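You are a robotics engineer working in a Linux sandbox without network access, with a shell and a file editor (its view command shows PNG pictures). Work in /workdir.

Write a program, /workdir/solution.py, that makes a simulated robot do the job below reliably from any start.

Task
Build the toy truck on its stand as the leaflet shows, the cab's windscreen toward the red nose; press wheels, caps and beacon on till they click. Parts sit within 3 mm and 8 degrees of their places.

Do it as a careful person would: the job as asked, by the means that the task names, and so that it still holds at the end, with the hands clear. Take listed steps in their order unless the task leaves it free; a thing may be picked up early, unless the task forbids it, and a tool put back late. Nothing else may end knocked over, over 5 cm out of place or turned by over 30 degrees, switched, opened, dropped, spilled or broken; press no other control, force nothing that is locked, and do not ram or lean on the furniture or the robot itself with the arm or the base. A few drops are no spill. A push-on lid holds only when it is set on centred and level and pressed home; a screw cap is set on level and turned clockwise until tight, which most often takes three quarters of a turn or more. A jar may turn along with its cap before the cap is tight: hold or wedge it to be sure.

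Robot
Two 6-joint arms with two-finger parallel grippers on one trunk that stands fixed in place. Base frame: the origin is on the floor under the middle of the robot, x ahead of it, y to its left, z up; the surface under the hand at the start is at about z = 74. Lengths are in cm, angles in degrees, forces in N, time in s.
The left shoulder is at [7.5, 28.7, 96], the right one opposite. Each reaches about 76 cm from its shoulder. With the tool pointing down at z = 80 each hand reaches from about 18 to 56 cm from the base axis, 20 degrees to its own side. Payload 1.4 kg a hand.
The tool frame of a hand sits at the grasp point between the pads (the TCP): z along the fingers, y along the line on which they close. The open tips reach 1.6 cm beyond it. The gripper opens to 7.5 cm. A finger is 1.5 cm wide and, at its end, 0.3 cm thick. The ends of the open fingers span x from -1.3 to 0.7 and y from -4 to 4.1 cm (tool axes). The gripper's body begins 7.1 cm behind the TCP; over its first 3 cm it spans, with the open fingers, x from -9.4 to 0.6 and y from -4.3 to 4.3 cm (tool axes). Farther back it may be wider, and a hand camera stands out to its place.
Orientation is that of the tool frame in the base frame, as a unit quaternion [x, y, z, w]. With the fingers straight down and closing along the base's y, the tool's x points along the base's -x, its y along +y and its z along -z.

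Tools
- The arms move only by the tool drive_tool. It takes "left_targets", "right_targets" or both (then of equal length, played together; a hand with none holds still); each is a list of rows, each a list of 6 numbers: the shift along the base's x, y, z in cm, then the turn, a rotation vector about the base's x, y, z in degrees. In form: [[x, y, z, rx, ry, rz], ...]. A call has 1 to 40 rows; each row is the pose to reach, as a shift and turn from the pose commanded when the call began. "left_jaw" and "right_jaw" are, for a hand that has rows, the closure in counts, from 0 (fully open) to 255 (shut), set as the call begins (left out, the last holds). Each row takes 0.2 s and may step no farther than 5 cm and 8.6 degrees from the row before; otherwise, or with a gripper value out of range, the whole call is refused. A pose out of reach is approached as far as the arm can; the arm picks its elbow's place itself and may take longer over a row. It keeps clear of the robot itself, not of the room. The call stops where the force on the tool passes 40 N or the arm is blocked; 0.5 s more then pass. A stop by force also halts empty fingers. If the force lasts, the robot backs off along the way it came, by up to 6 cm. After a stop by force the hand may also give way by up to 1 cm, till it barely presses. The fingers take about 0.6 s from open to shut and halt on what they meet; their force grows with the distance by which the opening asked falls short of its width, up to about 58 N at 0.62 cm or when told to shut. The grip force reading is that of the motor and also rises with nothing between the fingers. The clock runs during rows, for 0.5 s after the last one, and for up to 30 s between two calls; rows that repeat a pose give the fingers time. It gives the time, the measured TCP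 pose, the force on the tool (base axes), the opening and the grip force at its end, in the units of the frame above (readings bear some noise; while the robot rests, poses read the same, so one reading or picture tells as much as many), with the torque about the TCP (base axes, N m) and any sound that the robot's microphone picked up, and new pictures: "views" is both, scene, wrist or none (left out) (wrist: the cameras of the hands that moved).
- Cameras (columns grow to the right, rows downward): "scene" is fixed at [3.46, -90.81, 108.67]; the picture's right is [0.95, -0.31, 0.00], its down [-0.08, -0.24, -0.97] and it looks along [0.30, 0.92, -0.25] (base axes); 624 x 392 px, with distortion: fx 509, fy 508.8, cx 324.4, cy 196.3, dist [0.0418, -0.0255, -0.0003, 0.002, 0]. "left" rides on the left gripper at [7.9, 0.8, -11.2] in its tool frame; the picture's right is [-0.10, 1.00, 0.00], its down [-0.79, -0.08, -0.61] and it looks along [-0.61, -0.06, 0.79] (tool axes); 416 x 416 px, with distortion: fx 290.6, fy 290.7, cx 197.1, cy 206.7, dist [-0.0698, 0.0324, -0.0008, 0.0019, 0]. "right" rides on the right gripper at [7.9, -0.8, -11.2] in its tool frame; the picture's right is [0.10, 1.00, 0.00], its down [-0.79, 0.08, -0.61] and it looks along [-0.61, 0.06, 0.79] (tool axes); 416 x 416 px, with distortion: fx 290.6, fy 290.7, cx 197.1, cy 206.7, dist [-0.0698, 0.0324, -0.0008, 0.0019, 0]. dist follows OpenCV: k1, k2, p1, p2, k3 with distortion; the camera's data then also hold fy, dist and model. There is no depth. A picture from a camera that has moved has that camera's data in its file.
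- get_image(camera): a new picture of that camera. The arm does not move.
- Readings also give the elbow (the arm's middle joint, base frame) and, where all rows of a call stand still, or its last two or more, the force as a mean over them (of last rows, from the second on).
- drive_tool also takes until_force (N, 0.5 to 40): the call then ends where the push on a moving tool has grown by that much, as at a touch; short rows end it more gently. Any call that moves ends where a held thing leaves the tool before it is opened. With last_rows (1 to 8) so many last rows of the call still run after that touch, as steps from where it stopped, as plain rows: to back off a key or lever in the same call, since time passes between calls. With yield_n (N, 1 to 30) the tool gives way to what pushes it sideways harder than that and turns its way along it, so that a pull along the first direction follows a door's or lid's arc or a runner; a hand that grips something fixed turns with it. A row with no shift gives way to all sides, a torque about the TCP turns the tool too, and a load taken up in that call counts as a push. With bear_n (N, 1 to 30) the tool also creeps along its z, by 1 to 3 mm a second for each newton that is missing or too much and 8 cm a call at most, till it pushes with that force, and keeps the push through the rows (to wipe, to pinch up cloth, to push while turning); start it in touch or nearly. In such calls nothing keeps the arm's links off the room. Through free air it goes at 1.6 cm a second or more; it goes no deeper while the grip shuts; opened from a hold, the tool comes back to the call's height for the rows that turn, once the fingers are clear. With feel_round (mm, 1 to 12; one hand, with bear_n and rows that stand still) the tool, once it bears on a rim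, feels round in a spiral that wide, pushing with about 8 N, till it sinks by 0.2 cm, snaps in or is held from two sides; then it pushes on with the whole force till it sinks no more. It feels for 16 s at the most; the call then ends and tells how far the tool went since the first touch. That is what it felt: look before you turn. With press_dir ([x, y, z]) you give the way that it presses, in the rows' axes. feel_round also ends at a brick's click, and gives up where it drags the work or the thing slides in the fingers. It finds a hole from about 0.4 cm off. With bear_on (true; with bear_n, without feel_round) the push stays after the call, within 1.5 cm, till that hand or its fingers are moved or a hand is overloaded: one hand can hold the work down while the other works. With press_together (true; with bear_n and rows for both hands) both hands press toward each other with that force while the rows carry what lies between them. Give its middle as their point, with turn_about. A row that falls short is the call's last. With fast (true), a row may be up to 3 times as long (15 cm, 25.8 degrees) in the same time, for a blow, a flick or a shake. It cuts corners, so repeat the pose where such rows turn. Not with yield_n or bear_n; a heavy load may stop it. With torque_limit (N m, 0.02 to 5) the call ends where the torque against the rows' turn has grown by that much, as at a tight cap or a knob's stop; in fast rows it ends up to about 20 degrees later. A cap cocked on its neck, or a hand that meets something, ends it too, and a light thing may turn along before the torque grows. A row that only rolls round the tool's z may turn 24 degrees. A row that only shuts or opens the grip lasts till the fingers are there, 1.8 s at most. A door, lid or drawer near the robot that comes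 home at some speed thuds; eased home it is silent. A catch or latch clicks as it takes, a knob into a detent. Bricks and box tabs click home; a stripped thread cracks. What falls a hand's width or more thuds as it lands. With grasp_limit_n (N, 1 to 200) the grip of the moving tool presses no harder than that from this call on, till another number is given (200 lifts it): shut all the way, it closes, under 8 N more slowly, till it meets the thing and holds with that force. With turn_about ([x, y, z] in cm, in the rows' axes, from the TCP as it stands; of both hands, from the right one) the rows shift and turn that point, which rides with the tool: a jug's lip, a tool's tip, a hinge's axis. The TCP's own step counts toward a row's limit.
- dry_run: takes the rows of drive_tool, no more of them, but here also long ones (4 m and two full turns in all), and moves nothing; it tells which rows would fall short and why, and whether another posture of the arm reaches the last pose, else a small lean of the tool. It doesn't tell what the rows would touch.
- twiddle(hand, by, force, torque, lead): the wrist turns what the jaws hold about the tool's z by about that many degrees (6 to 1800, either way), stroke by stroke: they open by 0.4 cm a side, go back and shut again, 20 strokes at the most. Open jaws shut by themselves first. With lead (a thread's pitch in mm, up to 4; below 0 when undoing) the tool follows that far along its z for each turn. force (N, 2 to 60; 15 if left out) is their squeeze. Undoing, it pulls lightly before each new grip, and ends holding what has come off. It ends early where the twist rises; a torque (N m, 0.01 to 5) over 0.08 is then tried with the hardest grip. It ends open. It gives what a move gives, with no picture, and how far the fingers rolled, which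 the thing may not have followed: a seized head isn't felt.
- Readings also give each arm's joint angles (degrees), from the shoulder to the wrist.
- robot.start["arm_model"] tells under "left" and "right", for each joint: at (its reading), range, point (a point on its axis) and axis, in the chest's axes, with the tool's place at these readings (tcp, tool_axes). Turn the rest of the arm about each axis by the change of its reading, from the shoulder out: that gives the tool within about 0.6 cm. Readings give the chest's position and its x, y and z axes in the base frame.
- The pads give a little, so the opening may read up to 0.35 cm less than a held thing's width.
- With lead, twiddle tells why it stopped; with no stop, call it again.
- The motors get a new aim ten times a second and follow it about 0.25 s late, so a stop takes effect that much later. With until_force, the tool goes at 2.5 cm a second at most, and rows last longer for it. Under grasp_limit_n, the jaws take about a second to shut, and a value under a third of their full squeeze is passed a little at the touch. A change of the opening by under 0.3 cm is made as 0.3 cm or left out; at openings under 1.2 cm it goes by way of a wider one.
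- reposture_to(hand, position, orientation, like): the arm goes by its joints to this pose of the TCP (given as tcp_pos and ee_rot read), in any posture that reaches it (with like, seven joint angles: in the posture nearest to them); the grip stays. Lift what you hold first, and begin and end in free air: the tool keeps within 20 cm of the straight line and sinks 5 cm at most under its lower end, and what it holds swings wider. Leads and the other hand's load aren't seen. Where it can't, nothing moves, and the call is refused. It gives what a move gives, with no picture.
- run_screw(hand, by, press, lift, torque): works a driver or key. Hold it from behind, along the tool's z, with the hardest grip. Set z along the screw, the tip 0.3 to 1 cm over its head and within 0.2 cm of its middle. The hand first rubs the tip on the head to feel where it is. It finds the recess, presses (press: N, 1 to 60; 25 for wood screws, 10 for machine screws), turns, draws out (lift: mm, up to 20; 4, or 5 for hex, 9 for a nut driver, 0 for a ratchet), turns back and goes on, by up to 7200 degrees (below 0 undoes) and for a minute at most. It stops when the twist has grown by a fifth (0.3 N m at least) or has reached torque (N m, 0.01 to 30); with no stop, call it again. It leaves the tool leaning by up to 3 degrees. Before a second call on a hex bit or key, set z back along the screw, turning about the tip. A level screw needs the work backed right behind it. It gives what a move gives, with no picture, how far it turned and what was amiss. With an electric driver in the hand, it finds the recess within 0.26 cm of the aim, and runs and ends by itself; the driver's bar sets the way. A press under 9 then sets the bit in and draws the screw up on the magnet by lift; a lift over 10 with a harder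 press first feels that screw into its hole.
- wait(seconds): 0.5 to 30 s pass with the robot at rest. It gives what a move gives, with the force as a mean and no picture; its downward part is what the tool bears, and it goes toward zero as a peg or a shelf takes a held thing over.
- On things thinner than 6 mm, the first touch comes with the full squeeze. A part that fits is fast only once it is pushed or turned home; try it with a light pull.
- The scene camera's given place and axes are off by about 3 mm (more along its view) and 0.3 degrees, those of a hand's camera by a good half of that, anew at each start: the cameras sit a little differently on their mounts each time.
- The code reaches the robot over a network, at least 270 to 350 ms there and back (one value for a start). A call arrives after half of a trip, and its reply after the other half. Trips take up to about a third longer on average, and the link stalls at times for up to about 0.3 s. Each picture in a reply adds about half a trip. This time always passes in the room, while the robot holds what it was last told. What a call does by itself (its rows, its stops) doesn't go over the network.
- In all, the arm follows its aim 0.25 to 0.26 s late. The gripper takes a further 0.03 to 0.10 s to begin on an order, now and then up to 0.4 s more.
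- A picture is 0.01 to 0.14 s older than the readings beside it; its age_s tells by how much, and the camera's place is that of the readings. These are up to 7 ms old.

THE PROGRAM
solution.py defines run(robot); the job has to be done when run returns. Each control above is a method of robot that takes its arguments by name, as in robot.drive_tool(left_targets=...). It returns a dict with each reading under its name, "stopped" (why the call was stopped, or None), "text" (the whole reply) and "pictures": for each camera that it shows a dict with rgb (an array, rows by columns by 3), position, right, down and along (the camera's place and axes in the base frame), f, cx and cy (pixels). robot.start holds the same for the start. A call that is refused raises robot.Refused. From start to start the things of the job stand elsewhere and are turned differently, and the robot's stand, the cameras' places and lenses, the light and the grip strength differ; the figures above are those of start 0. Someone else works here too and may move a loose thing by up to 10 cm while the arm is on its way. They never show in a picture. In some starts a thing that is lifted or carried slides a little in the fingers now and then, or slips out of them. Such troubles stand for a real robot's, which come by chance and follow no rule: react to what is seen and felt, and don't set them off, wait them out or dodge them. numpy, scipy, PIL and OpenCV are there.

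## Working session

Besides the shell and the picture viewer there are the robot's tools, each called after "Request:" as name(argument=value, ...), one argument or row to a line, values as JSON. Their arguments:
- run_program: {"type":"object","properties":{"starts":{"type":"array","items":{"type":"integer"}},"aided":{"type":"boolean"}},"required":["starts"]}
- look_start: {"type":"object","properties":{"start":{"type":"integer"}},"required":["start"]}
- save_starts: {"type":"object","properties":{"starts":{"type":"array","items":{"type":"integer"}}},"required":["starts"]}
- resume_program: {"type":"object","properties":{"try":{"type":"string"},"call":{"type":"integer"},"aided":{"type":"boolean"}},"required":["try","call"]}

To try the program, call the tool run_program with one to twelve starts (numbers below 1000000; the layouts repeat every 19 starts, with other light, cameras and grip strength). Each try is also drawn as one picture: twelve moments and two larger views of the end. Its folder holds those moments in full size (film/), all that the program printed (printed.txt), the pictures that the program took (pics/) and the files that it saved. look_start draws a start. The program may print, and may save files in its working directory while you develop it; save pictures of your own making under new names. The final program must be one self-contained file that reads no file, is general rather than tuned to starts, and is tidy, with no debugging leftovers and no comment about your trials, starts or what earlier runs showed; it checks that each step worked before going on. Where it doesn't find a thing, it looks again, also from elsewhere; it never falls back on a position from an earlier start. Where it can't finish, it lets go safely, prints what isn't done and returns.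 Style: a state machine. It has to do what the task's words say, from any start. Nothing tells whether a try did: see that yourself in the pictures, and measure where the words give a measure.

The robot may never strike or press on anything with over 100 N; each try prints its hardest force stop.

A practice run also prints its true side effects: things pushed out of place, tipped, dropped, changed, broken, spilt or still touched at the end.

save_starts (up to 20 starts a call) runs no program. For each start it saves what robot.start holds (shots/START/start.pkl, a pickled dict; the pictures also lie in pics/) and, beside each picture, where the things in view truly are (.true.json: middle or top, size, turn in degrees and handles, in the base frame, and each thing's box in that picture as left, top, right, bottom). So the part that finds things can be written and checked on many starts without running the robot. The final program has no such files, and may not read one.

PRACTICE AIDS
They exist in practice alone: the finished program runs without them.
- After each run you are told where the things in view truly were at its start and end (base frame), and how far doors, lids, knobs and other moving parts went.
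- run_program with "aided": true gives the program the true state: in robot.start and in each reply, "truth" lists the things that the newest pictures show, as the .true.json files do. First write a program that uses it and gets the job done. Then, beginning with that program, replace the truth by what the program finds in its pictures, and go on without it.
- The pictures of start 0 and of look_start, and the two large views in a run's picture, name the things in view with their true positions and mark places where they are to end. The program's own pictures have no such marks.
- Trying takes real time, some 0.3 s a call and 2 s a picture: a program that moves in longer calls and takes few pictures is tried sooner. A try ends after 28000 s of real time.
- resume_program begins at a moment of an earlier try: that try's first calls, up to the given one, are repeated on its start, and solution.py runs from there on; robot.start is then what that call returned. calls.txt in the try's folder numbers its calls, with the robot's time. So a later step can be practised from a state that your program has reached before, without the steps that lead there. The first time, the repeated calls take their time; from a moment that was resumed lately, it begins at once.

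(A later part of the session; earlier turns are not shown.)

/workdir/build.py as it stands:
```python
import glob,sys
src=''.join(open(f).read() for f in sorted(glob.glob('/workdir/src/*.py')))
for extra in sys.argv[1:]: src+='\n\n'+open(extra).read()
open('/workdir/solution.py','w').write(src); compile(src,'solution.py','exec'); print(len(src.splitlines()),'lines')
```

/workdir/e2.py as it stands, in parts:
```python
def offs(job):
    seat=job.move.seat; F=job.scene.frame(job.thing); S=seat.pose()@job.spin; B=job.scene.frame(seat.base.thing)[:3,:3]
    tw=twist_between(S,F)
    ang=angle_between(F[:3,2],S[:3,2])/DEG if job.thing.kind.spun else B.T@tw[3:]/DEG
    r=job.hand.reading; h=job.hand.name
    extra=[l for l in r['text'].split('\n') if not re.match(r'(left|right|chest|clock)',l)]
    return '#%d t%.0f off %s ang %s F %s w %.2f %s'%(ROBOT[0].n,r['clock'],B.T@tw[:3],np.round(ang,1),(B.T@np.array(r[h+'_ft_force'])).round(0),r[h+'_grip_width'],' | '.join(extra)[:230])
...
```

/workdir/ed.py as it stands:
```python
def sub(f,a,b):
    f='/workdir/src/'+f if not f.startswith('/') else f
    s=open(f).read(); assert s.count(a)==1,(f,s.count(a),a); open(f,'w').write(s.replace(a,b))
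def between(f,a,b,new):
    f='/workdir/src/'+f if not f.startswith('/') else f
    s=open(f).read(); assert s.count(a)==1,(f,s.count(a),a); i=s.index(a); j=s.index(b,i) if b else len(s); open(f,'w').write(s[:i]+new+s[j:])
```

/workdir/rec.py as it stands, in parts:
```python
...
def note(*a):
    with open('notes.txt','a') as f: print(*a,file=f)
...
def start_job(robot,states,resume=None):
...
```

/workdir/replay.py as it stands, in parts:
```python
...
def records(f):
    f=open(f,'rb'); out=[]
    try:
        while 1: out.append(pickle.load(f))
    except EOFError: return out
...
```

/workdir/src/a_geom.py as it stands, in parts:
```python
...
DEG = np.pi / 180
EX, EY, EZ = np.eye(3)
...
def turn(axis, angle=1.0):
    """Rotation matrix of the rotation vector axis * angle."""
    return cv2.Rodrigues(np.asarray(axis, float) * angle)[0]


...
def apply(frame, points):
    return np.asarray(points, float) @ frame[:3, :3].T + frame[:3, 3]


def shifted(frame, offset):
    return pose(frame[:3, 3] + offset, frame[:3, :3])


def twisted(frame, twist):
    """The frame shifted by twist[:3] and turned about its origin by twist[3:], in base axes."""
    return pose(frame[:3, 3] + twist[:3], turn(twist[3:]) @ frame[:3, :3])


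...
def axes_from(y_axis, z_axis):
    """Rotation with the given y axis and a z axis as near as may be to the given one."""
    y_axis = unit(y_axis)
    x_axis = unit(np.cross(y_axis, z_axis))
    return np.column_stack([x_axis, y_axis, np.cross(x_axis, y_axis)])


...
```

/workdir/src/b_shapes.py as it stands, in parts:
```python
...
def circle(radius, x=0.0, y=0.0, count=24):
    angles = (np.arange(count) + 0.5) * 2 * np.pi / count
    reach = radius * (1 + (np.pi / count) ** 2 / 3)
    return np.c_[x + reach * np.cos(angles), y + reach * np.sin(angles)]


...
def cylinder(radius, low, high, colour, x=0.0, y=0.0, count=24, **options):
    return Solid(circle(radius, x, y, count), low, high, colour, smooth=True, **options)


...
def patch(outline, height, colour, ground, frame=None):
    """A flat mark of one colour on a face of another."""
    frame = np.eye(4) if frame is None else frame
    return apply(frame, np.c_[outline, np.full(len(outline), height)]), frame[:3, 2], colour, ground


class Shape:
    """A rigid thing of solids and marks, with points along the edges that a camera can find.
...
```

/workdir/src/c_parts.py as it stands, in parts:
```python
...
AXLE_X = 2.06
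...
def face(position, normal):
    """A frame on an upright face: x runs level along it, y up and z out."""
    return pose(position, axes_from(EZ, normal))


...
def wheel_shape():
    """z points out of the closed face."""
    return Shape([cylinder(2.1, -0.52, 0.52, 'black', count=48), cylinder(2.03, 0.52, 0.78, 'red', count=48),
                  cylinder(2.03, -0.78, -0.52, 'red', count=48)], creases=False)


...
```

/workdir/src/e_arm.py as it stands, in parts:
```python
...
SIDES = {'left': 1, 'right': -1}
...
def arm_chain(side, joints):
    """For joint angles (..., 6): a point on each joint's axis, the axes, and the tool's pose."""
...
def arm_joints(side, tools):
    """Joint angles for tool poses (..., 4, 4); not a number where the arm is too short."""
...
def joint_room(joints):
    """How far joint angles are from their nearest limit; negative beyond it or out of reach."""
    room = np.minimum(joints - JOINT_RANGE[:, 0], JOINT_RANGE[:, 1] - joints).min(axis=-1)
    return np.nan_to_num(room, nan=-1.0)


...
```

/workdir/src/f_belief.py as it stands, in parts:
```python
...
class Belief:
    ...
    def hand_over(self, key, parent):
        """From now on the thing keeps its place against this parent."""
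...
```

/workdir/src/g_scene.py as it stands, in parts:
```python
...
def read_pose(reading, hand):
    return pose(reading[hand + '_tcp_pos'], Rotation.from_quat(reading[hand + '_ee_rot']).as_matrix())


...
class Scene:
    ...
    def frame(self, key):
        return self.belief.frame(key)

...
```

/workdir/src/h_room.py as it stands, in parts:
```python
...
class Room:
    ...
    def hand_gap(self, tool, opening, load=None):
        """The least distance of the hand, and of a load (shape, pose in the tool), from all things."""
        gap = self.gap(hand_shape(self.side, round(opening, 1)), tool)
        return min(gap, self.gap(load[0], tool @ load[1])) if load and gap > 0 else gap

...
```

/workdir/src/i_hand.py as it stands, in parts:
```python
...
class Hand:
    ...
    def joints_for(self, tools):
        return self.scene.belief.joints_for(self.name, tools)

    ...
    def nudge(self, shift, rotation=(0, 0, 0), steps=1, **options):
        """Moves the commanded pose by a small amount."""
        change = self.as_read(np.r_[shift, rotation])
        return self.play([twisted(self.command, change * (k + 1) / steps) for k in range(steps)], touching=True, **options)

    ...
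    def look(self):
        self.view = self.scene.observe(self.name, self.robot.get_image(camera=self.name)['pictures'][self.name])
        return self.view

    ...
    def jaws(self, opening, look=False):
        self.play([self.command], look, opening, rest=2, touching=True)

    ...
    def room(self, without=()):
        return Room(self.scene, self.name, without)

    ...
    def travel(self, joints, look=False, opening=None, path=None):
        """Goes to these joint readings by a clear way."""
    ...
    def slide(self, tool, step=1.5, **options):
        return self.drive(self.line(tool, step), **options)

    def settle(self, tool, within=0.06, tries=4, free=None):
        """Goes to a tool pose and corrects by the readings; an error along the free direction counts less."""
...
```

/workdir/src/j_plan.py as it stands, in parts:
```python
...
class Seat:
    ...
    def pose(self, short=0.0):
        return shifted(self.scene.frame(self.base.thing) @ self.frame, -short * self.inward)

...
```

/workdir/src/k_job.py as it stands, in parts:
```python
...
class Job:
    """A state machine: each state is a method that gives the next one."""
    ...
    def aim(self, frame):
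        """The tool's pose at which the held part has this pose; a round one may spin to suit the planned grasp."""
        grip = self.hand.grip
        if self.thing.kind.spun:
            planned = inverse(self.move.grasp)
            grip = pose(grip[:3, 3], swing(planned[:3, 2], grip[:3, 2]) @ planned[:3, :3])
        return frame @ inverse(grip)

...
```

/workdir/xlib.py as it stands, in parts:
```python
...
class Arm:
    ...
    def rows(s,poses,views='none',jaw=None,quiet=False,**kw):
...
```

Request:
resume_program(
  try="009_start12",
  call=100,
)

```text
start 12: the program ran to its end; ended at 243 s after 20 calls; force stops 0; side effects: none; picture: runs/010_start12/film.png
truly, at the start (base frame, cm): drive motor middle [60.3, 25.2, 75.6], turned 100.0 degrees; drive motor middle [31.7, 31.7, 75.6], turned -3.0 degrees; drive motor middle [50.0, 24.1, 76.7], turned -164.0 degrees; drive motor middle [55.8, 13.2, 76.7], turned 40.0 degrees; spacer middle [30.3, 8.2, 76.2], turned 134.0 degrees; spacer middle [54.8, -33.3, 76.2], turned 133.0 degrees; spacer middle [29.4, -42.4, 75.1], turned 133.0 degrees; spacer middle [41.5, -38.3, 75.1], turned 106.0 degrees; truck deck middle [34.0, -3.5, 76.6], turned -91.0 degrees; truck cab middle [50.3, -25.8, 77.3], turned 158.0 degrees; battery pack middle [54.7, -19.0, 75.9], turned 132.0 degrees; bottle cap wheel middle [32.9, 23.2, 75.9], turned -52.0 degrees; bottle cap wheel middle [29.2, 14.7, 75.9], turned -31.0 degrees; bottle cap wheel middle [49.9, 33.3, 74.8], turned 168.0 degrees; bottle cap wheel middle [40.7, 13.1, 75.9], turned -179.0 degrees; post cap middle [41.1, -19.1, 75.8], turned 28.0 degrees
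truly, at the end (base frame, cm): drive motor middle [31.7, 31.7, 75.6], turned -3.0 degrees; drive motor middle [51.2, 0.7, 78.2], turned -89.0 degrees; drive motor middle [55.8, 13.2, 76.7], turned 40.0 degrees; spacer middle [30.3, 8.2, 76.2], turned 134.0 degrees; spacer middle [54.8, -33.3, 76.2], turned 133.0 degrees; spacer middle [29.4, -42.4, 75.1], turned 133.0 degrees; spacer middle [41.5, -38.3, 75.1], turned 106.0 degrees; truck deck middle [34.0, -3.5, 76.6], turned -91.0 degrees; truck cab middle [50.3, -25.8, 77.3], turned 158.0 degrees; battery pack middle [54.7, -19.0, 75.9], turned 132.0 degrees; bottle cap wheel middle [32.9, 23.2, 75.9], turned -52.0 degrees; bottle cap wheel middle [29.2, 14.7, 75.9], turned -31.0 degrees; bottle cap wheel middle [49.9, 33.3, 74.8], turned 168.0 degrees; bottle cap wheel middle [52.9, 2.8, 78.2], turned -90.0 degrees; post cap middle [41.1, -19.1, 75.8], turned 28.0 degrees; post cap middle [27.8, -20.5, 74.7], turned 82.0 degrees
calls 120 real 37 in calls 34 cpu 3
```

```bash
cd /workdir; export OMP_NUM_THREADS=1 OPENBLAS_NUM_THREADS=1; grep -E '  I |eye' runs/010_start12/notes.txt | cut -c1-200; python3 show.py 010_start12 5 1.7 110,110,260,260 101 103 105 107 109 111 113 115 117 120
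```

```text
eye False
  I mouth #100 t222 off [-0.02  0.05  1.18] ang 0.3 F [-3. -1.  3.] w 4.10 
  I step #102 t224 off [ 0.02 -0.11  0.91] ang 0.5 F [-3. -1.  5.] w 4.10 
  I step #104 t226 off [-0.07 -0.08  0.62] ang 0.5 F [-2. -1.  3.] w 4.10 
  I step #106 t228 off [-0.03 -0.06  0.53] ang 0.5 F [-3. -1.  5.] w 4.10 
  I step #108 t230 off [-0.03 -0.04  0.19] ang 0.6 F [-3. -1.  6.] w 4.10 
  I step #110 t232 off [-0.05 -0.04  0.16] ang 0.1 F [-4.  0.  5.] w 4.10 
  I step #112 t234 off [-0.03 -0.03  0.14] ang 0.1 F [-4. -1.  7.] w 4.10 
  I step #114 t236 off [-0.06  0.01  0.07] ang 0.5 F [ 1. -0.  0.] w 4.10 
  I step #116 t237 off [-0.07  0.06  0.03] ang 0.9 F [-3.  0.  6.] w 4.10 Traceback (most recent call last):
  File "/workdir/show.py", line 11, in <module>
    pics=log[n-first][2]['pictures']; h=h or list(pics)[0]; p=dict(pics[h]); p['rgb']=cv2.imdecode(p['rgb'],1)
                                             ~~~~~~~~~~^^^
IndexError: list index out of range
```

View /workdir/v/a.png

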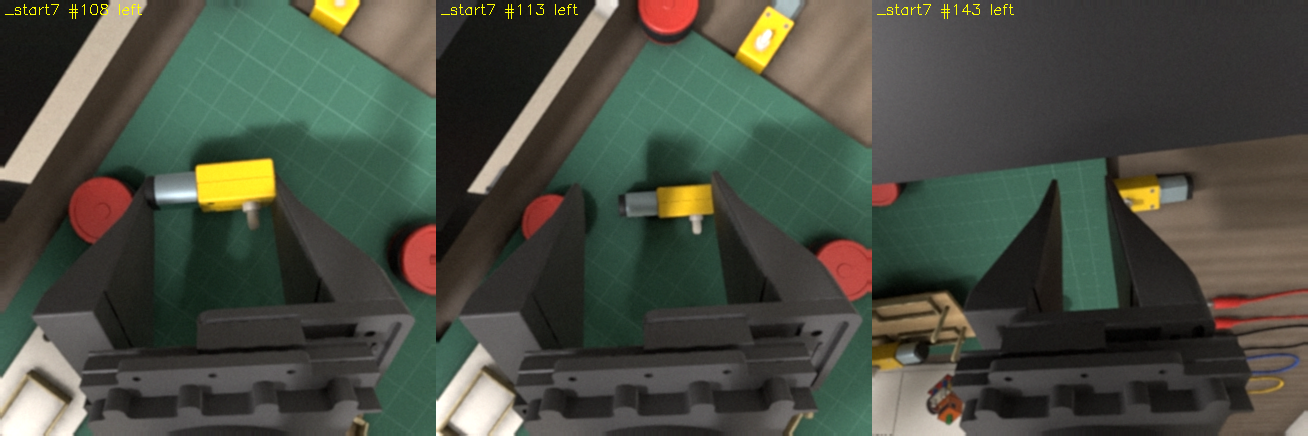

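```bash
cd /workdir; export OMP_NUM_THREADS=1 OPENBLAS_NUM_THREADS=1; python3 show.py 010_start12 2 2.2 60,0,360,230 119 +119; python3 - <<'EOF'
from replay import *
for k,kw,r in records('runs/010_start12/log.pkl'):
    x=[l for l in r['text'].split('\n') if not l.startswith(('left','right','chest','head','clock','stop'))]
    if x: print(x)
EOF
```

```text
['taken']
['taken']
['taken']
['taken']
['taken']
['taken']
['taken']
['taken']
['taken']
['taken']
['taken']
```

View /workdir/v/a.png

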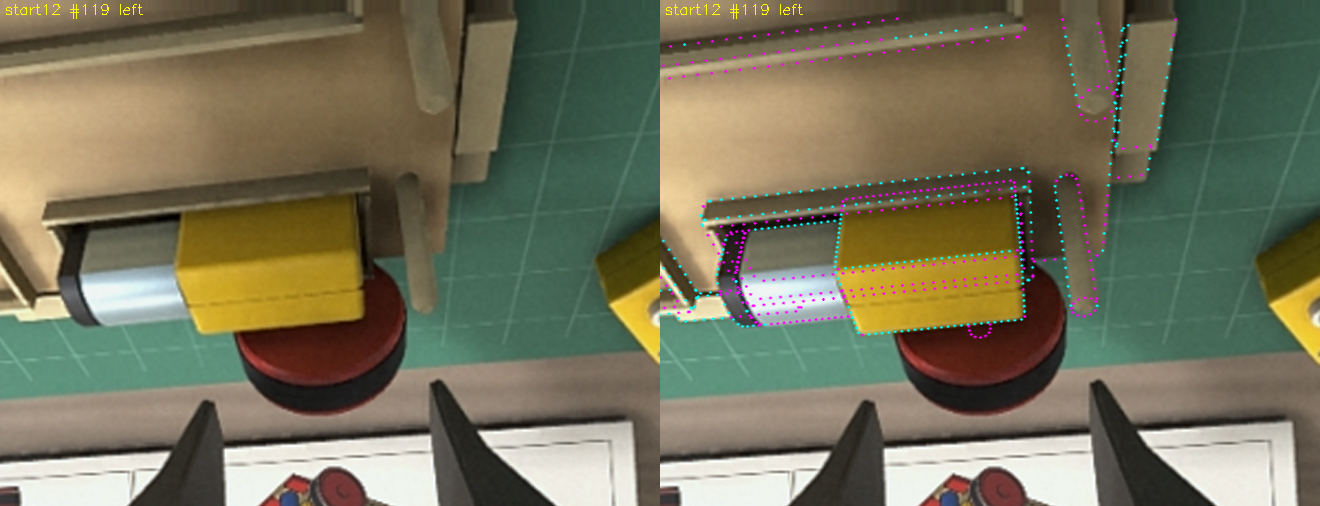

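```bash
cd /workdir; cat > e4.py <<'EOF'
def wheeltest(self):
    hand,seat=self.hand,self.move.seat; d=seat.inward; motor=seat.base.thing; M=self.scene.frame(motor)
    for ox,oy in ((.15,0),(-.15,0),(0,.15),(0,-.15),(.28,0),(-.28,0),(0,.28),(0,-.28),(0,0)):
        o=M[:3,:3]@[ox,oy,0]
        hand.settle(self.aim(shifted(seat.pose(1.1)@self.spin,o)),within=0.04,tries=6,free=d); note('  I mouth',ox,oy,offs(self))
        hand.nudge(d*0.4,steps=2); note('  I     a',offs(self))
        hand.nudge(d*0.7,steps=4); note('  I     b',offs(self))
        if ox or oy: hand.nudge(-d*1.2,steps=3); hand.slide(self.aim(seat.pose(1.3)@self.spin),look=True)
    hand.nudge(d*0.3)
    hand.jaws(5); self.thing.fitted=True
    self.scene.belief.hand_over(self.thing,motor); hand.load=None
    hand.slide(shifted(hand.tool,3.5*EZ),look=True); note('  I free',offs(self))
    M=self.scene.frame(motor); room=hand.room([motor,self.thing]); c=[]
    for sense in (1,-1):
        for lean in (0,-15,15):
            R=axes_from(sense*M[:3,2],-EZ)@turn(EY,lean*DEG); T=pose(apply(M,[AXLE_X,0,1.1])-1.25*R[:,2],R)
            q=hand.joints_for(T)
            if joint_room(q)>0: c.append((room.hand_gap(T,5.4)-abs(lean)/100,T))
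    note([round(x[0],2) for x in c]); T=max(c,key=lambda x:x[0])[1]
    hand.travel(hand.joints_for(shifted(T,3.5*EZ)),look=True,opening=5.4)
    hand.settle(T); hand.look(); hand.jaws(0,look=True); note('  I squeezed',offs(self)); note(hand.reading['text'])
    hand.jaws(5.2); hand.slide(shifted(hand.tool,3.5*EZ),look=True); note('  I free',offs(self))
Job.wheeltest=wheeltest
def run(robot): start_job(robot,[],resume=('009_start12',100,'wheeltest'))
EOF
python3 build.py rec.py e2.py e4.py
```

```text
2187 lines
```

Request:
resume_program(
  try="009_start12",
  call=100,
)

```text
start 12: the program ran to its end; ended at 358 s after 94 calls; force stops 0; side effects: none; picture: runs/011_start12/film.png
truly, at the start (base frame, cm): drive motor middle [60.3, 25.2, 75.6], turned 100.0 degrees; drive motor middle [31.7, 31.7, 75.6], turned -3.0 degrees; drive motor middle [50.0, 24.1, 76.7], turned -164.0 degrees; drive motor middle [55.8, 13.2, 76.7], turned 40.0 degrees; spacer middle [30.3, 8.2, 76.2], turned 134.0 degrees; spacer middle [54.8, -33.3, 76.2], turned 133.0 degrees; spacer middle [29.4, -42.4, 75.1], turned 133.0 degrees; spacer middle [41.5, -38.3, 75.1], turned 106.0 degrees; truck deck middle [34.0, -3.5, 76.6], turned -91.0 degrees; truck cab middle [50.3, -25.8, 77.3], turned 158.0 degrees; battery pack middle [54.7, -19.0, 75.9], turned 132.0 degrees; bottle cap wheel middle [32.9, 23.2, 75.9], turned -52.0 degrees; bottle cap wheel middle [29.2, 14.7, 75.9], turned -31.0 degrees; bottle cap wheel middle [49.9, 33.3, 74.8], turned 168.0 degrees; bottle cap wheel middle [40.7, 13.1, 75.9], turned -179.0 degrees; post cap middle [41.1, -19.1, 75.8], turned 28.0 degrees
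truly, at the end (base frame, cm): drive motor middle [60.3, 25.2, 75.6], turned 100.0 degrees; drive motor middle [31.7, 31.7, 75.6], turned -3.0 degrees; drive motor middle [51.8, 0.1, 78.2], turned -111.0 degrees; drive motor middle [55.8, 13.2, 76.7], turned 40.0 degrees; spacer middle [30.3, 8.2, 76.2], turned 134.0 degrees; spacer middle [54.8, -33.3, 76.2], turned 133.0 degrees; spacer middle [29.4, -42.4, 75.1], turned 133.0 degrees; spacer middle [41.5, -38.3, 75.1], turned 106.0 degrees; truck deck middle [34.0, -3.5, 76.6], turned -91.0 degrees; truck cab middle [50.3, -25.8, 77.3], turned 158.0 degrees; battery pack middle [54.7, -19.0, 75.9], turned 132.0 degrees; bottle cap wheel middle [32.9, 23.2, 75.9], turned -52.0 degrees; bottle cap wheel middle [29.2, 14.7, 75.9], turned -31.0 degrees; bottle cap wheel middle [49.9, 33.3, 74.8], turned 168.0 degrees; bottle cap wheel middle [55.8, 3.4, 75.9], turned -80.0 degrees; post cap middle [41.1, -19.1, 75.8], turned 28.0 degrees
calls 194 real 147 in calls 143 cpu 4
```

```bash
cd /workdir; grep -E '  I |^\[|sound|heard|click' runs/011_start12/notes.txt | cut -c1-170 | sed 's/ t[0-9]* / /; s/ w 4.10//'; python3 build.py rec.py e2.py
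```

```text
  I mouth 0.15 0 #103 off [0.17 0.02 1.05] ang 0.1 F [-3. -1.  4.] 
  I     a #104 off [ 0.19 -0.01  0.67] ang 0.0 F [-3. -0.  4.] 
  I     b #105 off [0.16 0.08 0.14] ang 0.3 F [-3. -1.  4.] 
  I mouth -0.15 0 #109 off [-0.18  0.    1.11] ang 0.2 F [-2.  1.  3.] 
  I     a #110 off [-0.15 -0.23  0.79] ang 0.1 F [-4.  0.  6.] 
  I     b #111 off [-0.06 -0.1   0.57] ang 1.0 F [-2.  0.  7.] 
  I mouth 0 0.15 #120 off [ 0.03 -0.05  0.97] ang 0.1 F [-2. -1.  3.] 
  I     a #121 off [ 0.05 -0.05  0.77] ang 0.2 F [ 1. -0. -1.] 
  I     b #122 off [0.02 0.06 0.67] ang 1.3 F [-2. -0.  6.] 
  I mouth 0 -0.15 #131 off [-0.01 -0.17  1.1 ] ang 0.1 F [-5. -0.  6.] 
  I     a #132 off [-0.02 -0.23  0.78] ang 0.2 F [-2. -1.  5.] 
  I     b #133 off [-0.08 -0.04  0.65] ang 1.5 F [-2.  0.  6.] 
  I mouth 0.28 0 #142 off [ 0.38 -0.06  1.05] ang 0.1 F [-3. -0.  4.] 
  I     a #143 off [ 0.34 -0.1   0.79] ang 0.1 F [-4. -1.  5.] 
  I     b #144 off [0.27 0.02 0.69] ang 1.2 F [-3. -1.  6.] 
  I mouth -0.28 0 #153 off [-0.22 -0.19  0.94] ang 0.4 F [ 0.  0. -1.] 
  I     a #154 off [-0.28 -0.22  0.81] ang 0.1 F [-4. -1.  6.] 
  I     b #155 off [-0.3  -0.08  0.69] ang 1.5 F [-2. -1.  6.] 
  I mouth 0 0.28 #164 off [0.08 0.23 1.09] ang 0.3 F [-1. -1.  2.] 
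  I     a #165 off [0.02 0.1  0.82] ang 0.2 F [-3. -2.  6.] 
  I     b #166 off [-0.02  0.27  0.67] ang 1.3 F [-3. -1.  5.] 
  I mouth 0 -0.28 #172 off [ 0.03 -0.28  1.08] ang 0.2 F [-1. -2.  1.] 
  I     a #173 off [-0.03 -0.24  0.81] ang 0.3 F [-3. -1.  6.] 
  I     b #174 off [-0.08 -0.09  0.69] ang 1.5 F [-3. -1.  6.] 
  I mouth 0 0 #183 off [-0.01  0.11  1.19] ang 0.1 F [ 2. -0. -2.] 
  I     a #184 off [ 0.02 -0.08  0.84] ang 0.1 F [-3. -1.  5.] 
  I     b #185 off [-0.04  0.11  0.71] ang 1.3 F [-3. -1.  6.] 
  I free #188 off [0.05 0.23 0.78] ang 2.1 F [ 0. -2. -1.] w 4.99 
[np.float64(0.28), np.float64(0.43), np.float64(0.28)]
  I squeezed #192 off [0.05 0.23 0.78] ang 2.1 F [-2.  3.  3.] w 0.00 
  I free #194 off [0.05 0.23 0.78] ang 2.1 F [-5. -1.  7.] w 5.10 
2161 lines
```

Request:
run_program(
  starts=[3,18],
)

```text
start 3: the program ran to its end; ended at 238 s after 109 calls; force stops 0; side effects: none; picture: runs/012_start3/film.png
truly, at the start (base frame, cm): drive motor middle [46.8, 33.3, 76.7], turned 156.0 degrees; drive motor middle [45.2, 17.8, 76.7], turned -173.0 degrees; drive motor middle [41.0, 39.1, 75.6], turned 28.0 degrees; drive motor middle [29.1, 20.9, 76.7], turned -98.0 degrees; spacer middle [44.9, -23.4, 76.2], turned -4.0 degrees; spacer middle [43.7, -19.7, 76.2], turned -149.0 degrees; spacer middle [33.0, -34.2, 75.1], turned 130.0 degrees; spacer middle [25.7, -29.5, 76.2], turned -63.0 degrees; truck deck middle [24.0, 1.5, 76.6], turned -91.0 degrees; truck cab middle [33.0, -19.7, 77.3], turned 115.0 degrees; battery pack middle [47.9, -11.1, 75.9], turned -66.0 degrees; bottle cap wheel middle [24.2, 38.6, 74.8], turned 0.0 degrees; bottle cap wheel middle [22.4, 16.2, 75.9], turned 75.0 degrees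; bottle cap wheel middle [31.1, 34.4, 75.9], turned -70.0 degrees; bottle cap wheel middle [21.1, 31.4, 75.9], turned -26.0 degrees; post cap middle [36.0, -14.0, 75.8], turned 86.0 degrees
truly, at the end (base frame, cm): drive motor middle [46.8, 33.3, 76.7], turned 156.0 degrees; drive motor middle [45.2, 17.8, 76.7], turned -173.0 degrees; drive motor middle [41.0, 39.1, 75.6], turned 28.0 degrees; drive motor middle [29.1, 20.9, 76.7], turned -98.0 degrees; spacer middle [39.9, -6.9, 78.2], turned 57.0 degrees; spacer middle [36.2, -7.0, 78.2], turned -70.0 degrees; spacer middle [35.9, -31.6, 76.2], turned 153.0 degrees; spacer middle [36.2, 9.9, 78.2], turned -26.0 degrees; truck deck middle [24.0, 1.5, 76.6], turned -91.0 degrees; truck cab middle [32.9, -19.6, 77.3], turned 115.0 degrees; battery pack middle [47.9, -11.1, 75.9], turned -66.0 degrees; bottle cap wheel middle [24.2, 38.6, 74.8], turned 0.0 degrees; bottle cap wheel middle [22.4, 16.2, 75.9], turned 75.0 degrees; bottle cap wheel middle [31.1, 34.4, 75.9], turned -70.0 degrees; post cap middle [43.8, -31.5, 75.8], turned -43.0 degrees; post cap middle [26.0, -23.7, 75.8], turned 28.0 degrees
Traceback (most recent call last):
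  File "solution.py", line 2126, in start_job
    job.run(getattr(job,state))
    ~~~~~~~^^^^^^^^^^^^^^^^^^^^
  File "solution.py", line 1919, in run
    state = state()
  File "solution.py", line 2115, in g
    r=f(self)
  File "solution.py", line 2046, in bring
    hand.travel(hand.joints_for(self.aim(shifted(seat.pose(seat.stroke + 0.4) @ self.spin, 2 * EZ))), look=True)
    ~~~~~~~~~~~^^^^^^^^^^^^^^^^^^^^^^^^^^^^^^^^^^^^^^^^^^^^^^^^^^^^^^^^^^^^^^^^^^^^^^^^^^^^^^^^^^^^^^^^^^^^^^^^^
  File "solution.py", line 1560, in travel
    raise Setback('the %s hand was held up on its way' % self.name)
<run_path>.Setback: the right hand was held up on its way

calls 109 real 180 in calls 154 cpu 26

start 18: the program ran to its end; ended at 297 s after 119 calls; force stops 0; side effects: truck chassis tipped; truck spacer4 on the floor; truck chassis is still touched; truck spacer1 does not stay where it was left; truck chassis does not stay where it was left; picture: runs/012_start18/film.png
truly, at the start (base frame, cm): drive motor middle [33.7, 29.5, 75.6], turned 28.0 degrees; drive motor middle [43.9, 9.5, 76.7], turned -94.0 degrees; drive motor middle [56.6, 19.0, 75.6], turned -54.0 degrees; drive motor middle [50.2, 9.5, 76.7], turned -85.0 degrees; spacer middle [53.4, -18.4, 76.2], turned -18.0 degrees; spacer middle [41.4, -31.8, 76.2], turned 21.0 degrees; spacer middle [23.9, -44.8, 75.1], turned -9.0 degrees; truck deck middle [29.0, -8.5, 76.6], turned -91.0 degrees; truck cab middle [39.5, -24.1, 77.3], turned 65.0 degrees; battery pack middle [28.4, -27.0, 75.9], turned -68.0 degrees; bottle cap wheel middle [27.8, 21.9, 75.9], turned 98.0 degrees; bottle cap wheel middle [38.4, 7.1, 75.9], turned 173.0 degrees; bottle cap wheel middle [49.1,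 29.6, 74.8], turned 177.0 degrees; bottle cap wheel middle [37.9, 16.8, 75.9], turned 127.0 degrees; post cap middle [48.4, -27.5, 75.8], turned 3.0 degrees; post cap middle [41.9, -43.6, 74.7], turned -160.0 degrees
truly, at the end (base frame, cm): drive motor middle [33.7, 29.5, 75.6], turned 28.0 degrees; drive motor middle [43.9, 9.5, 76.7], turned -94.0 degrees; drive motor middle [56.6, 19.0, 75.6], turned -54.0 degrees; drive motor middle [50.2, 9.5, 76.7], turned -85.0 degrees; spacer middle [19.1, -33.6, 91.3], turned -22.0 degrees; spacer middle [46.0, -21.9, 75.7], turned 67.0 degrees; truck deck middle [29.0, -8.5, 76.6], turned -91.0 degrees; truck cab middle [39.5, -24.1, 77.3], turned 65.0 degrees; battery pack middle [28.4, -27.0, 75.9], turned -68.0 degrees; bottle cap wheel middle [27.8, 21.9, 75.9], turned 98.0 degrees; bottle cap wheel middle [38.4, 7.1, 75.9], turned 173.0 degrees; bottle cap wheel middle [49.1, 29.6, 74.8], turned 177.0 degrees; bottle cap wheel middle [37.9, 16.8, 75.9], turned 127.0 degrees; post cap middle [48.4, -27.5, 75.8], turned 3.0 degrees; post cap middle [41.9, -43.6, 74.7], turned -160.0 degrees; post cap middle [37.5, -40.9, 75.8], turned -163.0 degrees
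none left spacer
calls 119 real 293 in calls 262 cpu 32
```

```bash
cd /workdir; export OMP_NUM_THREADS=1 OPENBLAS_NUM_THREADS=1; for s in 3 18; do echo == $s; grep -E '  I |move|stop=' runs/012_start$s/notes.txt | cut -c1-170 | sed 's/ t[0-9]* / /; s/head pan.*//'; done; python3 - <<'EOF'
from replay import *
log=records('runs/012_start3/log.pkl'); print([l for l in log[-1][2]['text'].split('\n') if 'reach' in l], log[-1][2]['right_tcp_pos'],log[-1][2]['right_joint angles'])
EOF
python3 show.py 011_start12 4 3.2 150,130,250,215 107 113 124 135 146 157 168 176
```

```text
== 3
  move right w 1.3 cost 0.0 z [ 0.02  0.   -1.  ] [-0. -0. -1.] from [ 44.61 -23.03  76.24] to [39.5  -6.49 78.55] seat
  I spacer mouth #49 off [-0.01  0.04  3.7 ] ang 0.2 F [ 0. -1. -0.] w 1.18 
  I plain #50 off [-0.03  0.06  0.49] ang 0.5 F [ 0. -1.  1.] w 1.18 
  I eased #51 off [-0.04  0.09  0.46] ang 0.5 F [ 1. -1. -1.] w 1.18 
  I free #53 off [ 0.13 -0.02  0.27] ang 1.9 F [ 1. -0. -1.] w 1.88 
  move right w 1.3 cost 0.0 z [ 0.02  0.   -1.  ] [-0. -0. -1.] from [ 43.39 -19.3   76.23] to [35.71 -6.49 78.55] seat
  I spacer mouth #68 off [-0.03  0.04  3.74] ang 0.1 F [ 2. -2. -0.] w 1.12 
  I plain #69 off [-0.02  0.04  0.25] ang 0.3 F [-0. -0.  1.] w 1.12 
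  I eased #70 off [-0.03  0.06  0.12] ang 0.2 F [ 2. -1. -1.] w 1.12 
  I free #72 off [0.08 0.08 0.03] ang 1.1 F [-0.  1. -2.] w 1.93 
  move right w 1.3 cost 0.0 z [-0.03  0.08 -1.  ] [-0.07  0.05 -1.  ] from [ 25.34 -29.17  76.27] to [35.66 10.31 78.55] seat
  I spacer mouth #97 off [-0.04 -0.    3.59] ang 0.5 F [-3.  1.  1.] w 1.18 
  I plain #98 off [ 0.01 -0.07  0.46] ang 0.1 F [ 0. -0.  1.] w 1.18 
  I eased #99 off [-0.1  -0.02  0.56] ang 0.2 F [-0.  1.  1.] w 1.18 
  I free #101 off [0.05 0.23 0.35] ang 2.5 F [ 0.  0. -2.] w 1.88 
  move right w 1.3 cost 0.3 z [ 0.12 -0.24 -0.96] [-0.05  0.25 -0.97] from [ 32.71 -33.9   75.15] to [39.47 10.31 78.55] seat
  #109 drive_tool stop=stopped in row 5 (right hand): the held thing left the tool; the commanded pose is now the measured one
== 18
  move right w 1.3 cost 0.0 z [ 0. -0. -1.] [ 0. -0. -1.] from [ 55.2  -19.4   76.26] to [ 42.9  -17.74  78.55] seat
  I spacer mouth #51 off [ 0.17 -0.02  3.63] ang 0.2 F [-1.  2. -1.] w 1.19 
  I plain #52 off [ 0.61 -0.04  0.79] ang 2.1 F [ 1. -1.  4.] w 1.12 
  I feel #53 off [-0.15  0.32 -0.21] ang 2.1 F [-1. -1. 12.] w 1.12 the right tool went since the first touch: [0.16, 0.34, -0.01]
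  I eased #54 off [-0.24  0.3  -0.18] ang 1.9 F [-1. -1.  5.] w 1.12 
  I free #56 off [-0.76  0.29  0.05] ang 3.5 F [-1.  2. -0.] w 1.94 
  move right w 1.3 cost 0.0 z [ 0.01 -0.   -1.  ] [ 0. -0. -1.] from [ 43.06 -32.72  76.25] to [ 46.71 -17.78  78.55] seat
  I spacer mouth #79 off [0.03 0.01 3.77] ang 0.1 F [-1.  1.  0.] w 1.19 
  I plain #80 off [-0.05 -0.13  0.2 ] ang 0.1 F [ 1. -2.  1.] w 1.19 
  I eased #81 off [-0.01 -0.3   0.04] ang 0.5 F [-1.  2. -0.] w 1.19 
  I free #83 off [-0.02 -0.3   0.03] ang 0.5 F [ 0.  1. -1.] w 1.87 
  move right w 1.3 cost 0.0 z [ 0.  0. -1.] [ 0. -0. -1.] from [ 25.35 -45.65  75.19] to [43.09 -0.93 78.55] seat
  I spacer mouth #107 off [ 0.17 -0.04  3.73] ang 0.2 F [-3.  3. -1.] w 1.12 
  I plain #108 off [-0.04  0.04  0.54] ang 0.2 F [ 0. -1.  1.] w 1.12 
  I feel #109 off [0.13 0.04 0.21] ang 0.2 F [-5.  2. 12.] w 1.12 the right tool went since the first touch: [0.04, -0.01, 0.0]
  I eased #110 off [0.13 0.06 0.3 ] ang 0.4 F [-2.  1.  5.] w 1.12 
  I free #112 off [0.1  0.02 0.23] ang 0.4 F [-0.  0. -1.] w 1.41 
[] [38.57, -28.74, 84.55] [3.6, 15.9, 0.0, 117.2, 35.3, 101.5, 36.3]
```

View /workdir/v/a.png

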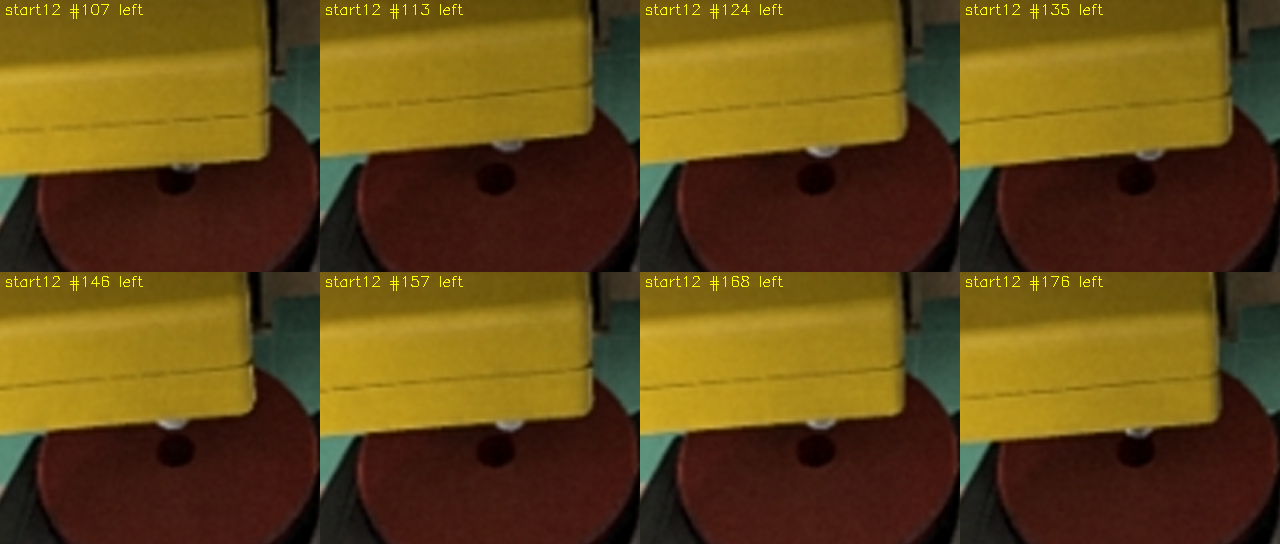

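```bash
cd /workdir; export OMP_NUM_THREADS=1 OPENBLAS_NUM_THREADS=1; cat > t19.py <<'EOF'
from replay import *
np.set_printoptions(precision=2,suppress=True,linewidth=200,sign=' ')
log=records(sys.argv[1]+'/log.pkl'); h=sys.argv[2]; s=SIDES[h]; a,b=int(sys.argv[3]),int(sys.argv[4])
cmd=read_pose(log[0][2],h); rows=[]
for i,(n,kw,r) in enumerate(log):
    if h+'_targets' not in kw: continue
    cmd=twisted(cmd,np.array(kw[h+'_targets'][-1])*[1,1,1,DEG,DEG,DEG]); M=read_pose(r,h); qc,qm=arm_joints(s,cmd),arm_joints(s,M)
    p,ax,_=arm_chain(s,qm); tau=-((np.cross(ax,M[:3,3]-p)/100)@np.array(r[h+'_ft_force'])+ax@np.array(r[h+'_ft_torque']))
    if a<=i<=b: rows.append((i,qc/DEG,qm/DEG,tau))
I,C,Q,T=map(np.array,zip(*rows)); print('q',Q[0])
for j in range(5):
    A=np.c_[C[:,j]-Q[:,j],np.ones(len(C))]; k=np.linalg.lstsq(A,T[:,j],rcond=None)[0]
    print(j,'k %.2f Nm/deg'%k[0],'corr %.2f'%np.corrcoef(A[:,0],T[:,j])[0,1],'sd lag %.2f tau %.2f'%(A[:,0].std(),T[:,j].std()))
for i,c,q,t in list(zip(I,C,Q,T))[:int(sys.argv[5])]: print(i,'c',(c-C[0])[:4],'q',(q-Q[0])[:4],'tau',t[:4].round(1))
EOF
python3 t19.py runs/011_start12 left 12 84 22
```

```text
q [  31.01   65.68   47.03   48.03  101.37   28.6 ]
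0 k 0.82 Nm/deg corr 0.21 sd lag 0.09 tau 0.36
1 k -1.06 Nm/deg corr -0.42 sd lag 0.27 tau 0.70
2 k 0.26 Nm/deg corr 0.10 sd lag 0.50 tau 1.28
3 k 0.47 Nm/deg corr 0.19 sd lag 0.45 tau 1.13
4 k 0.25 Nm/deg corr 0.42 sd lag 0.18 tau 0.11
12 c [ 0.  0.  0.  0.] q [ 0.  0.  0.  0.] tau [ 0.1 -1.1 -1.8 -1.5]
13 c [-0.15 -0.28  0.45 -0.61] q [-0.18  0.52 -1.24  0.65] tau [-0.2 -1.  -1.6 -1.3]
14 c [-0.11 -1.19  2.21 -1.16] q [-0.09 -0.17  0.94  0.  ] tau [-0.1  0.9  1.5  1.3]
15 c [-0.18 -1.55  2.44 -1.41] q [-0.15 -0.56  1.34 -0.51] tau [-0.5 -0.8 -0.3  0.1]
16 c [-0.21 -1.63  2.38 -1.3 ] q [-0.09 -0.66  1.18 -0.51] tau [ 0.4 -0.8 -0.5 -0.2]
17 c [-0.28 -1.64  2.43 -1.2 ] q [-0.35 -0.81  1.44 -0.45] tau [-0.8  0.7  1.5  1.4]
18 c [-0.16 -1.55  2.3  -1.14] q [-0.31 -0.75  1.36 -0.41] tau [-0.6 -0.1  0.5  0.7]
19 c [-0.07 -1.5   2.23 -1.11] q [-0.23 -0.63  0.42  0.14] tau [-0.3 -0.9 -1.3 -1.1]
20 c [-0.03 -1.54  2.81 -1.48] q [-0.12 -0.78  1.88 -0.77] tau [ 0.1  0.3  0.9  0.9]
21 c [ 0.2  -2.78  5.27 -2.66] q [ 0.07 -1.64  3.61 -1.79] tau [ 0.1 -0.4 -0.4 -0.3]
22 c [ 0.61 -4.78  9.2  -4.55] q [ 0.34 -3.4   6.99 -4.44] tau [ 0.7  1.1  1.9  1.6]
23 c [-0.06 -1.23  2.15 -1.21] q [-0.17 -0.74  1.24 -0.59] tau [-0.3 -0.8 -1.6 -1.4]
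24 c [-0.16 -0.45  0.96 -0.84] q [-0.24  0.2  -0.37  0.07] tau [-0.1 -0.5 -1.3 -1.2]
25 c [-0.14 -1.14  2.87 -1.89] q [-0.34 -0.12  1.52 -0.67] tau [-0.1  0.8  1.7  1.6]
26 c [-0.05 -1.48  3.14 -2.17] q [-0.18 -0.87  1.99 -1.27] tau [ 0.2 -1.1 -1.8 -1.5]
27 c [-0.08 -1.3   3.07 -2.04] q [-0.13 -0.85  2.06 -1.25] tau [ 0.1  0.3  0.3  0.1]
28 c [-0.13 -1.13  2.96 -1.92] q [-0.15 -0.06  0.66 -0.3 ] tau [ 0.2 -0.8 -1.5 -1.3]
29 c [-0.17 -1.52  3.81 -2.47] q [-0.36 -0.65  2.71 -1.55] tau [-0.2  0.5  1.8  1.8]
30 c [-0.05 -1.5   3.22 -2.16] q [-0.23 -0.69  2.25 -1.42] tau [-0.3 -0.8 -0.8 -0.5]
31 c [-0.02 -1.45  2.95 -1.93] q [-0.2  -0.82  2.33 -1.5 ] tau [-0.5  1.3  2.1  1.8]
32 c [ 0.21 -2.69  5.4  -3.11] q [-0.01 -1.91  4.63 -2.84] tau [ 0.7  0.7  1.4  1.3]
33 c [ 0.63 -4.68  9.32 -4.99] q [ 0.39 -3.67  7.86 -5.3 ] tau [ 1.   1.2  1.8  1.4]
```

```bash
cd /workdir; export OMP_NUM_THREADS=1 OPENBLAS_NUM_THREADS=1; cat > /tmp/p.py <<'EOF'
from ed import *
sub('c_parts.py','''    """z points out of the closed face."""
    return Shape([cylinder(2.1, -0.52, 0.52, 'black', count=48), cylinder(2.03, 0.52, 0.78, 'red', count=48),
                  cylinder(2.03, -0.78, -0.52, 'red', count=48)], creases=False)''','''    """z points out of the closed face."""
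    hole = patch(circle(0.28, count=16), 0, 'any', 'red', pose((0, 0, -0.78), turn(EX, np.pi)))
    return Shape([cylinder(2.1, -0.52, 0.52, 'black', count=48), cylinder(2.03, 0.52, 0.78, 'red', count=48),
                  cylinder(2.03, -0.78, -0.52, 'red', count=48)], [hole], creases=False)''')
EOF
PYTHONPATH=. python3 /tmp/p.py; python3 show.py 011_start12 2 4.4 120,120,268,250 +135 009_start7 +94
```

```text
(no output)
```

View /workdir/v/a.png

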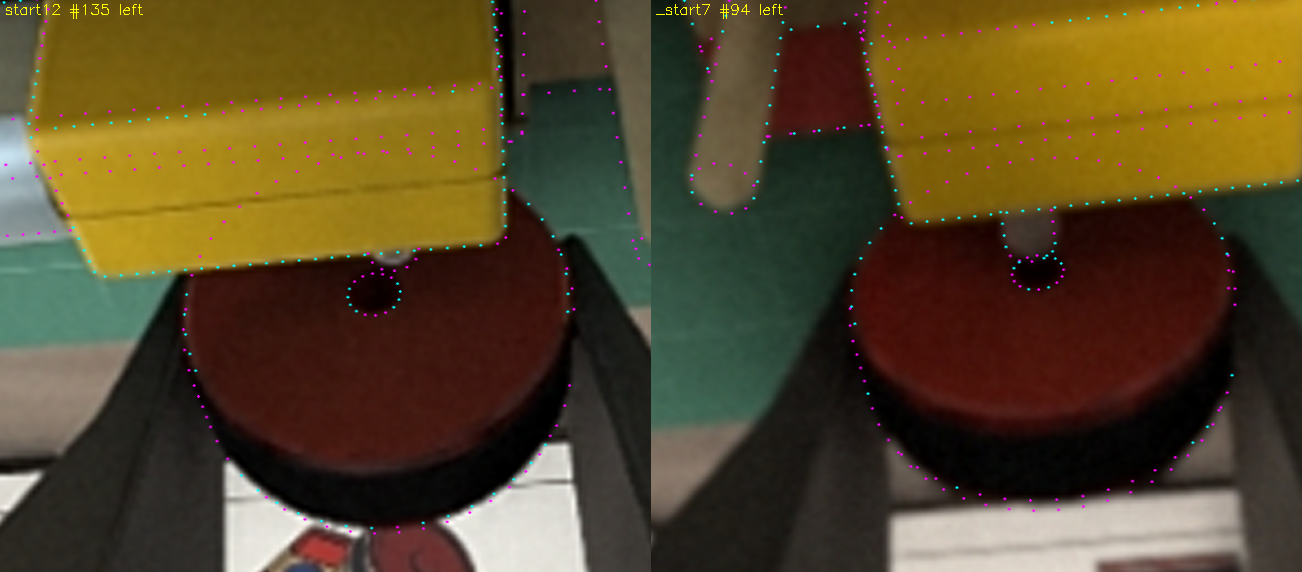

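```bash
cd /workdir; cat > e4.py <<'EOF'
def noisetest(self):
    hand,seat=self.hand,self.move.seat; d=seat.inward; h=hand.name
    hand.slide(shifted(hand.tool,-d*1.5+2.5*EZ)); side=np.cross(d,EZ); B=np.array([side,EZ,d])
    def go(v,n=1,rest=1,**kw):
        rows=[list(v*(k+1)/n)+[0,0,0] for k in range(n)]; r=hand.robot.drive_tool(**{h+'_targets':rows+rows[-1:]*rest,'views':'none'},**kw); return B@np.array(r[h+'_tcp_pos'])
    for name,kw in (('1row',{}),('5rows',dict(n=5)),('norest',dict(n=2,rest=0)),('rest6',dict(rest=6)),('until',dict(until_force=30)),('yield',dict(yield_n=30))):
        P=np.array([[go(d*.6,**kw),go(-d*.6,**kw)] for _ in range(7)])
        note(name,'sd in',P[:,0].std(0,ddof=1),'sd out',P[:,1].std(0,ddof=1),'mean',(P[:,0]-P[:,1]).mean(0))
    P=[]
    for _ in range(7):
        a=go(d*.3); b=go(d*0,n=1,rest=1,bear_n=1,press_dir=list(d)); P.append(b-a); go(-d*(b-a)[2]-d*.3)
    note('bear',np.array(P).T)
    P=[go(d*1e-3*(-1)**k) for k in range(8)]; note('tiny',(np.array(P)-P[0]).T)
    P=[go(d*2e-2*(-1)**k) for k in range(8)]; note('small',(np.array(P)-P[0]).T)
Job.noisetest=noisetest
def run(robot): start_job(robot,[],resume=('009_start12',100,'noisetest'))
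EOF
python3 build.py rec.py e2.py e4.py
```

```text
2180 lines
```

Request:
resume_program(
  try="009_start12",
  call=100,
)

```text
start 12: the program ran to its end; ended at 398 s after 122 calls; force stops 0; side effects: truck wheel4 is still touched; picture: runs/013_start12/film.png
truly, at the start (base frame, cm): drive motor middle [60.3, 25.2, 75.6], turned 100.0 degrees; drive motor middle [31.7, 31.7, 75.6], turned -3.0 degrees; drive motor middle [50.0, 24.1, 76.7], turned -164.0 degrees; drive motor middle [55.8, 13.2, 76.7], turned 40.0 degrees; spacer middle [30.3, 8.2, 76.2], turned 134.0 degrees; spacer middle [54.8, -33.3, 76.2], turned 133.0 degrees; spacer middle [29.4, -42.4, 75.1], turned 133.0 degrees; spacer middle [41.5, -38.3, 75.1], turned 106.0 degrees; truck deck middle [34.0, -3.5, 76.6], turned -91.0 degrees; truck cab middle [50.3, -25.8, 77.3], turned 158.0 degrees; battery pack middle [54.7, -19.0, 75.9], turned 132.0 degrees; bottle cap wheel middle [32.9, 23.2, 75.9], turned -52.0 degrees; bottle cap wheel middle [29.2, 14.7, 75.9], turned -31.0 degrees; bottle cap wheel middle [49.9, 33.3, 74.8], turned 168.0 degrees; bottle cap wheel middle [40.7, 13.1, 75.9], turned -179.0 degrees; post cap middle [41.1, -19.1, 75.8], turned 28.0 degrees
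truly, at the end (base frame, cm): drive motor middle [60.3, 25.2, 75.6], turned 100.0 degrees; drive motor middle [31.7, 31.7, 75.6], turned -3.0 degrees; drive motor middle [51.3, 0.6, 78.2], turned -90.0 degrees; drive motor middle [55.8, 13.2, 76.7], turned 40.0 degrees; spacer middle [30.3, 8.2, 76.2], turned 134.0 degrees; spacer middle [54.8, -33.3, 76.2], turned 133.0 degrees; spacer middle [29.4, -42.4, 75.1], turned 133.0 degrees; spacer middle [41.5, -38.3, 75.1], turned 106.0 degrees; truck deck middle [34.0, -3.5, 76.6], turned -91.0 degrees; truck cab middle [50.3, -25.8, 77.3], turned 158.0 degrees; battery pack middle [54.7, -19.0, 75.9], turned 132.0 degrees; bottle cap wheel middle [32.9, 23.2, 75.9], turned -52.0 degrees; bottle cap wheel middle [29.2, 14.7, 75.9], turned -31.0 degrees; bottle cap wheel middle [49.9, 33.3, 74.8], turned 168.0 degrees; bottle cap wheel middle [54.9, 2.9, 80.7], turned -89.0 degrees; post cap middle [41.1, -19.1, 75.8], turned 28.0 degrees
calls 222 real 153 in calls 153 cpu 1
```

```bash
cd /workdir; cut -c1-200 runs/013_start12/notes.txt
```

```text
1row sd in [0.07 0.04 0.05] sd out [0.03 0.03 0.03] mean [ 0.16 -0.39  0.79]
5rows sd in [0.03 0.01 0.04] sd out [0.04 0.03 0.05] mean [ 0.17 -0.4   0.76]
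norest sd in [0.03 0.05 0.02] sd out [0.04 0.05 0.04] mean [ 0.17 -0.4   0.72]
rest6 sd in [0.05 0.06 0.04] sd out [0.04 0.04 0.03] mean [ 0.18 -0.38  0.77]
until sd in [0.03 0.02 0.04] sd out [0.04 0.03 0.05] mean [ 0.15 -0.41  0.76]
yield sd in [0.01 0.03 0.02] sd out [0.02 0.03 0.02] mean [ 0.16 -0.4   0.76]
bear [[-0.01 -0.01  0.03 -0.04  0.01  0.    0.01]
 [-0.02  0.03  0.04 -0.02  0.04 -0.02 -0.02]
 [ 0.34  0.29  0.33  0.4   0.3   0.28  0.35]]
tiny [[ 0.    0.    0.    0.    0.01  0.01  0.02  0.02]
 [ 0.    0.   -0.01 -0.01 -0.02 -0.02 -0.04 -0.04]
 [ 0.    0.    0.    0.    0.    0.01  0.01  0.01]]
small [[ 0.    0.    0.    0.03  0.03  0.03  0.03  0.03]
 [ 0.   -0.01 -0.01 -0.09 -0.09 -0.1  -0.1  -0.11]
 [ 0.    0.    0.    0.05  0.05  0.06  0.06  0.06]]
```

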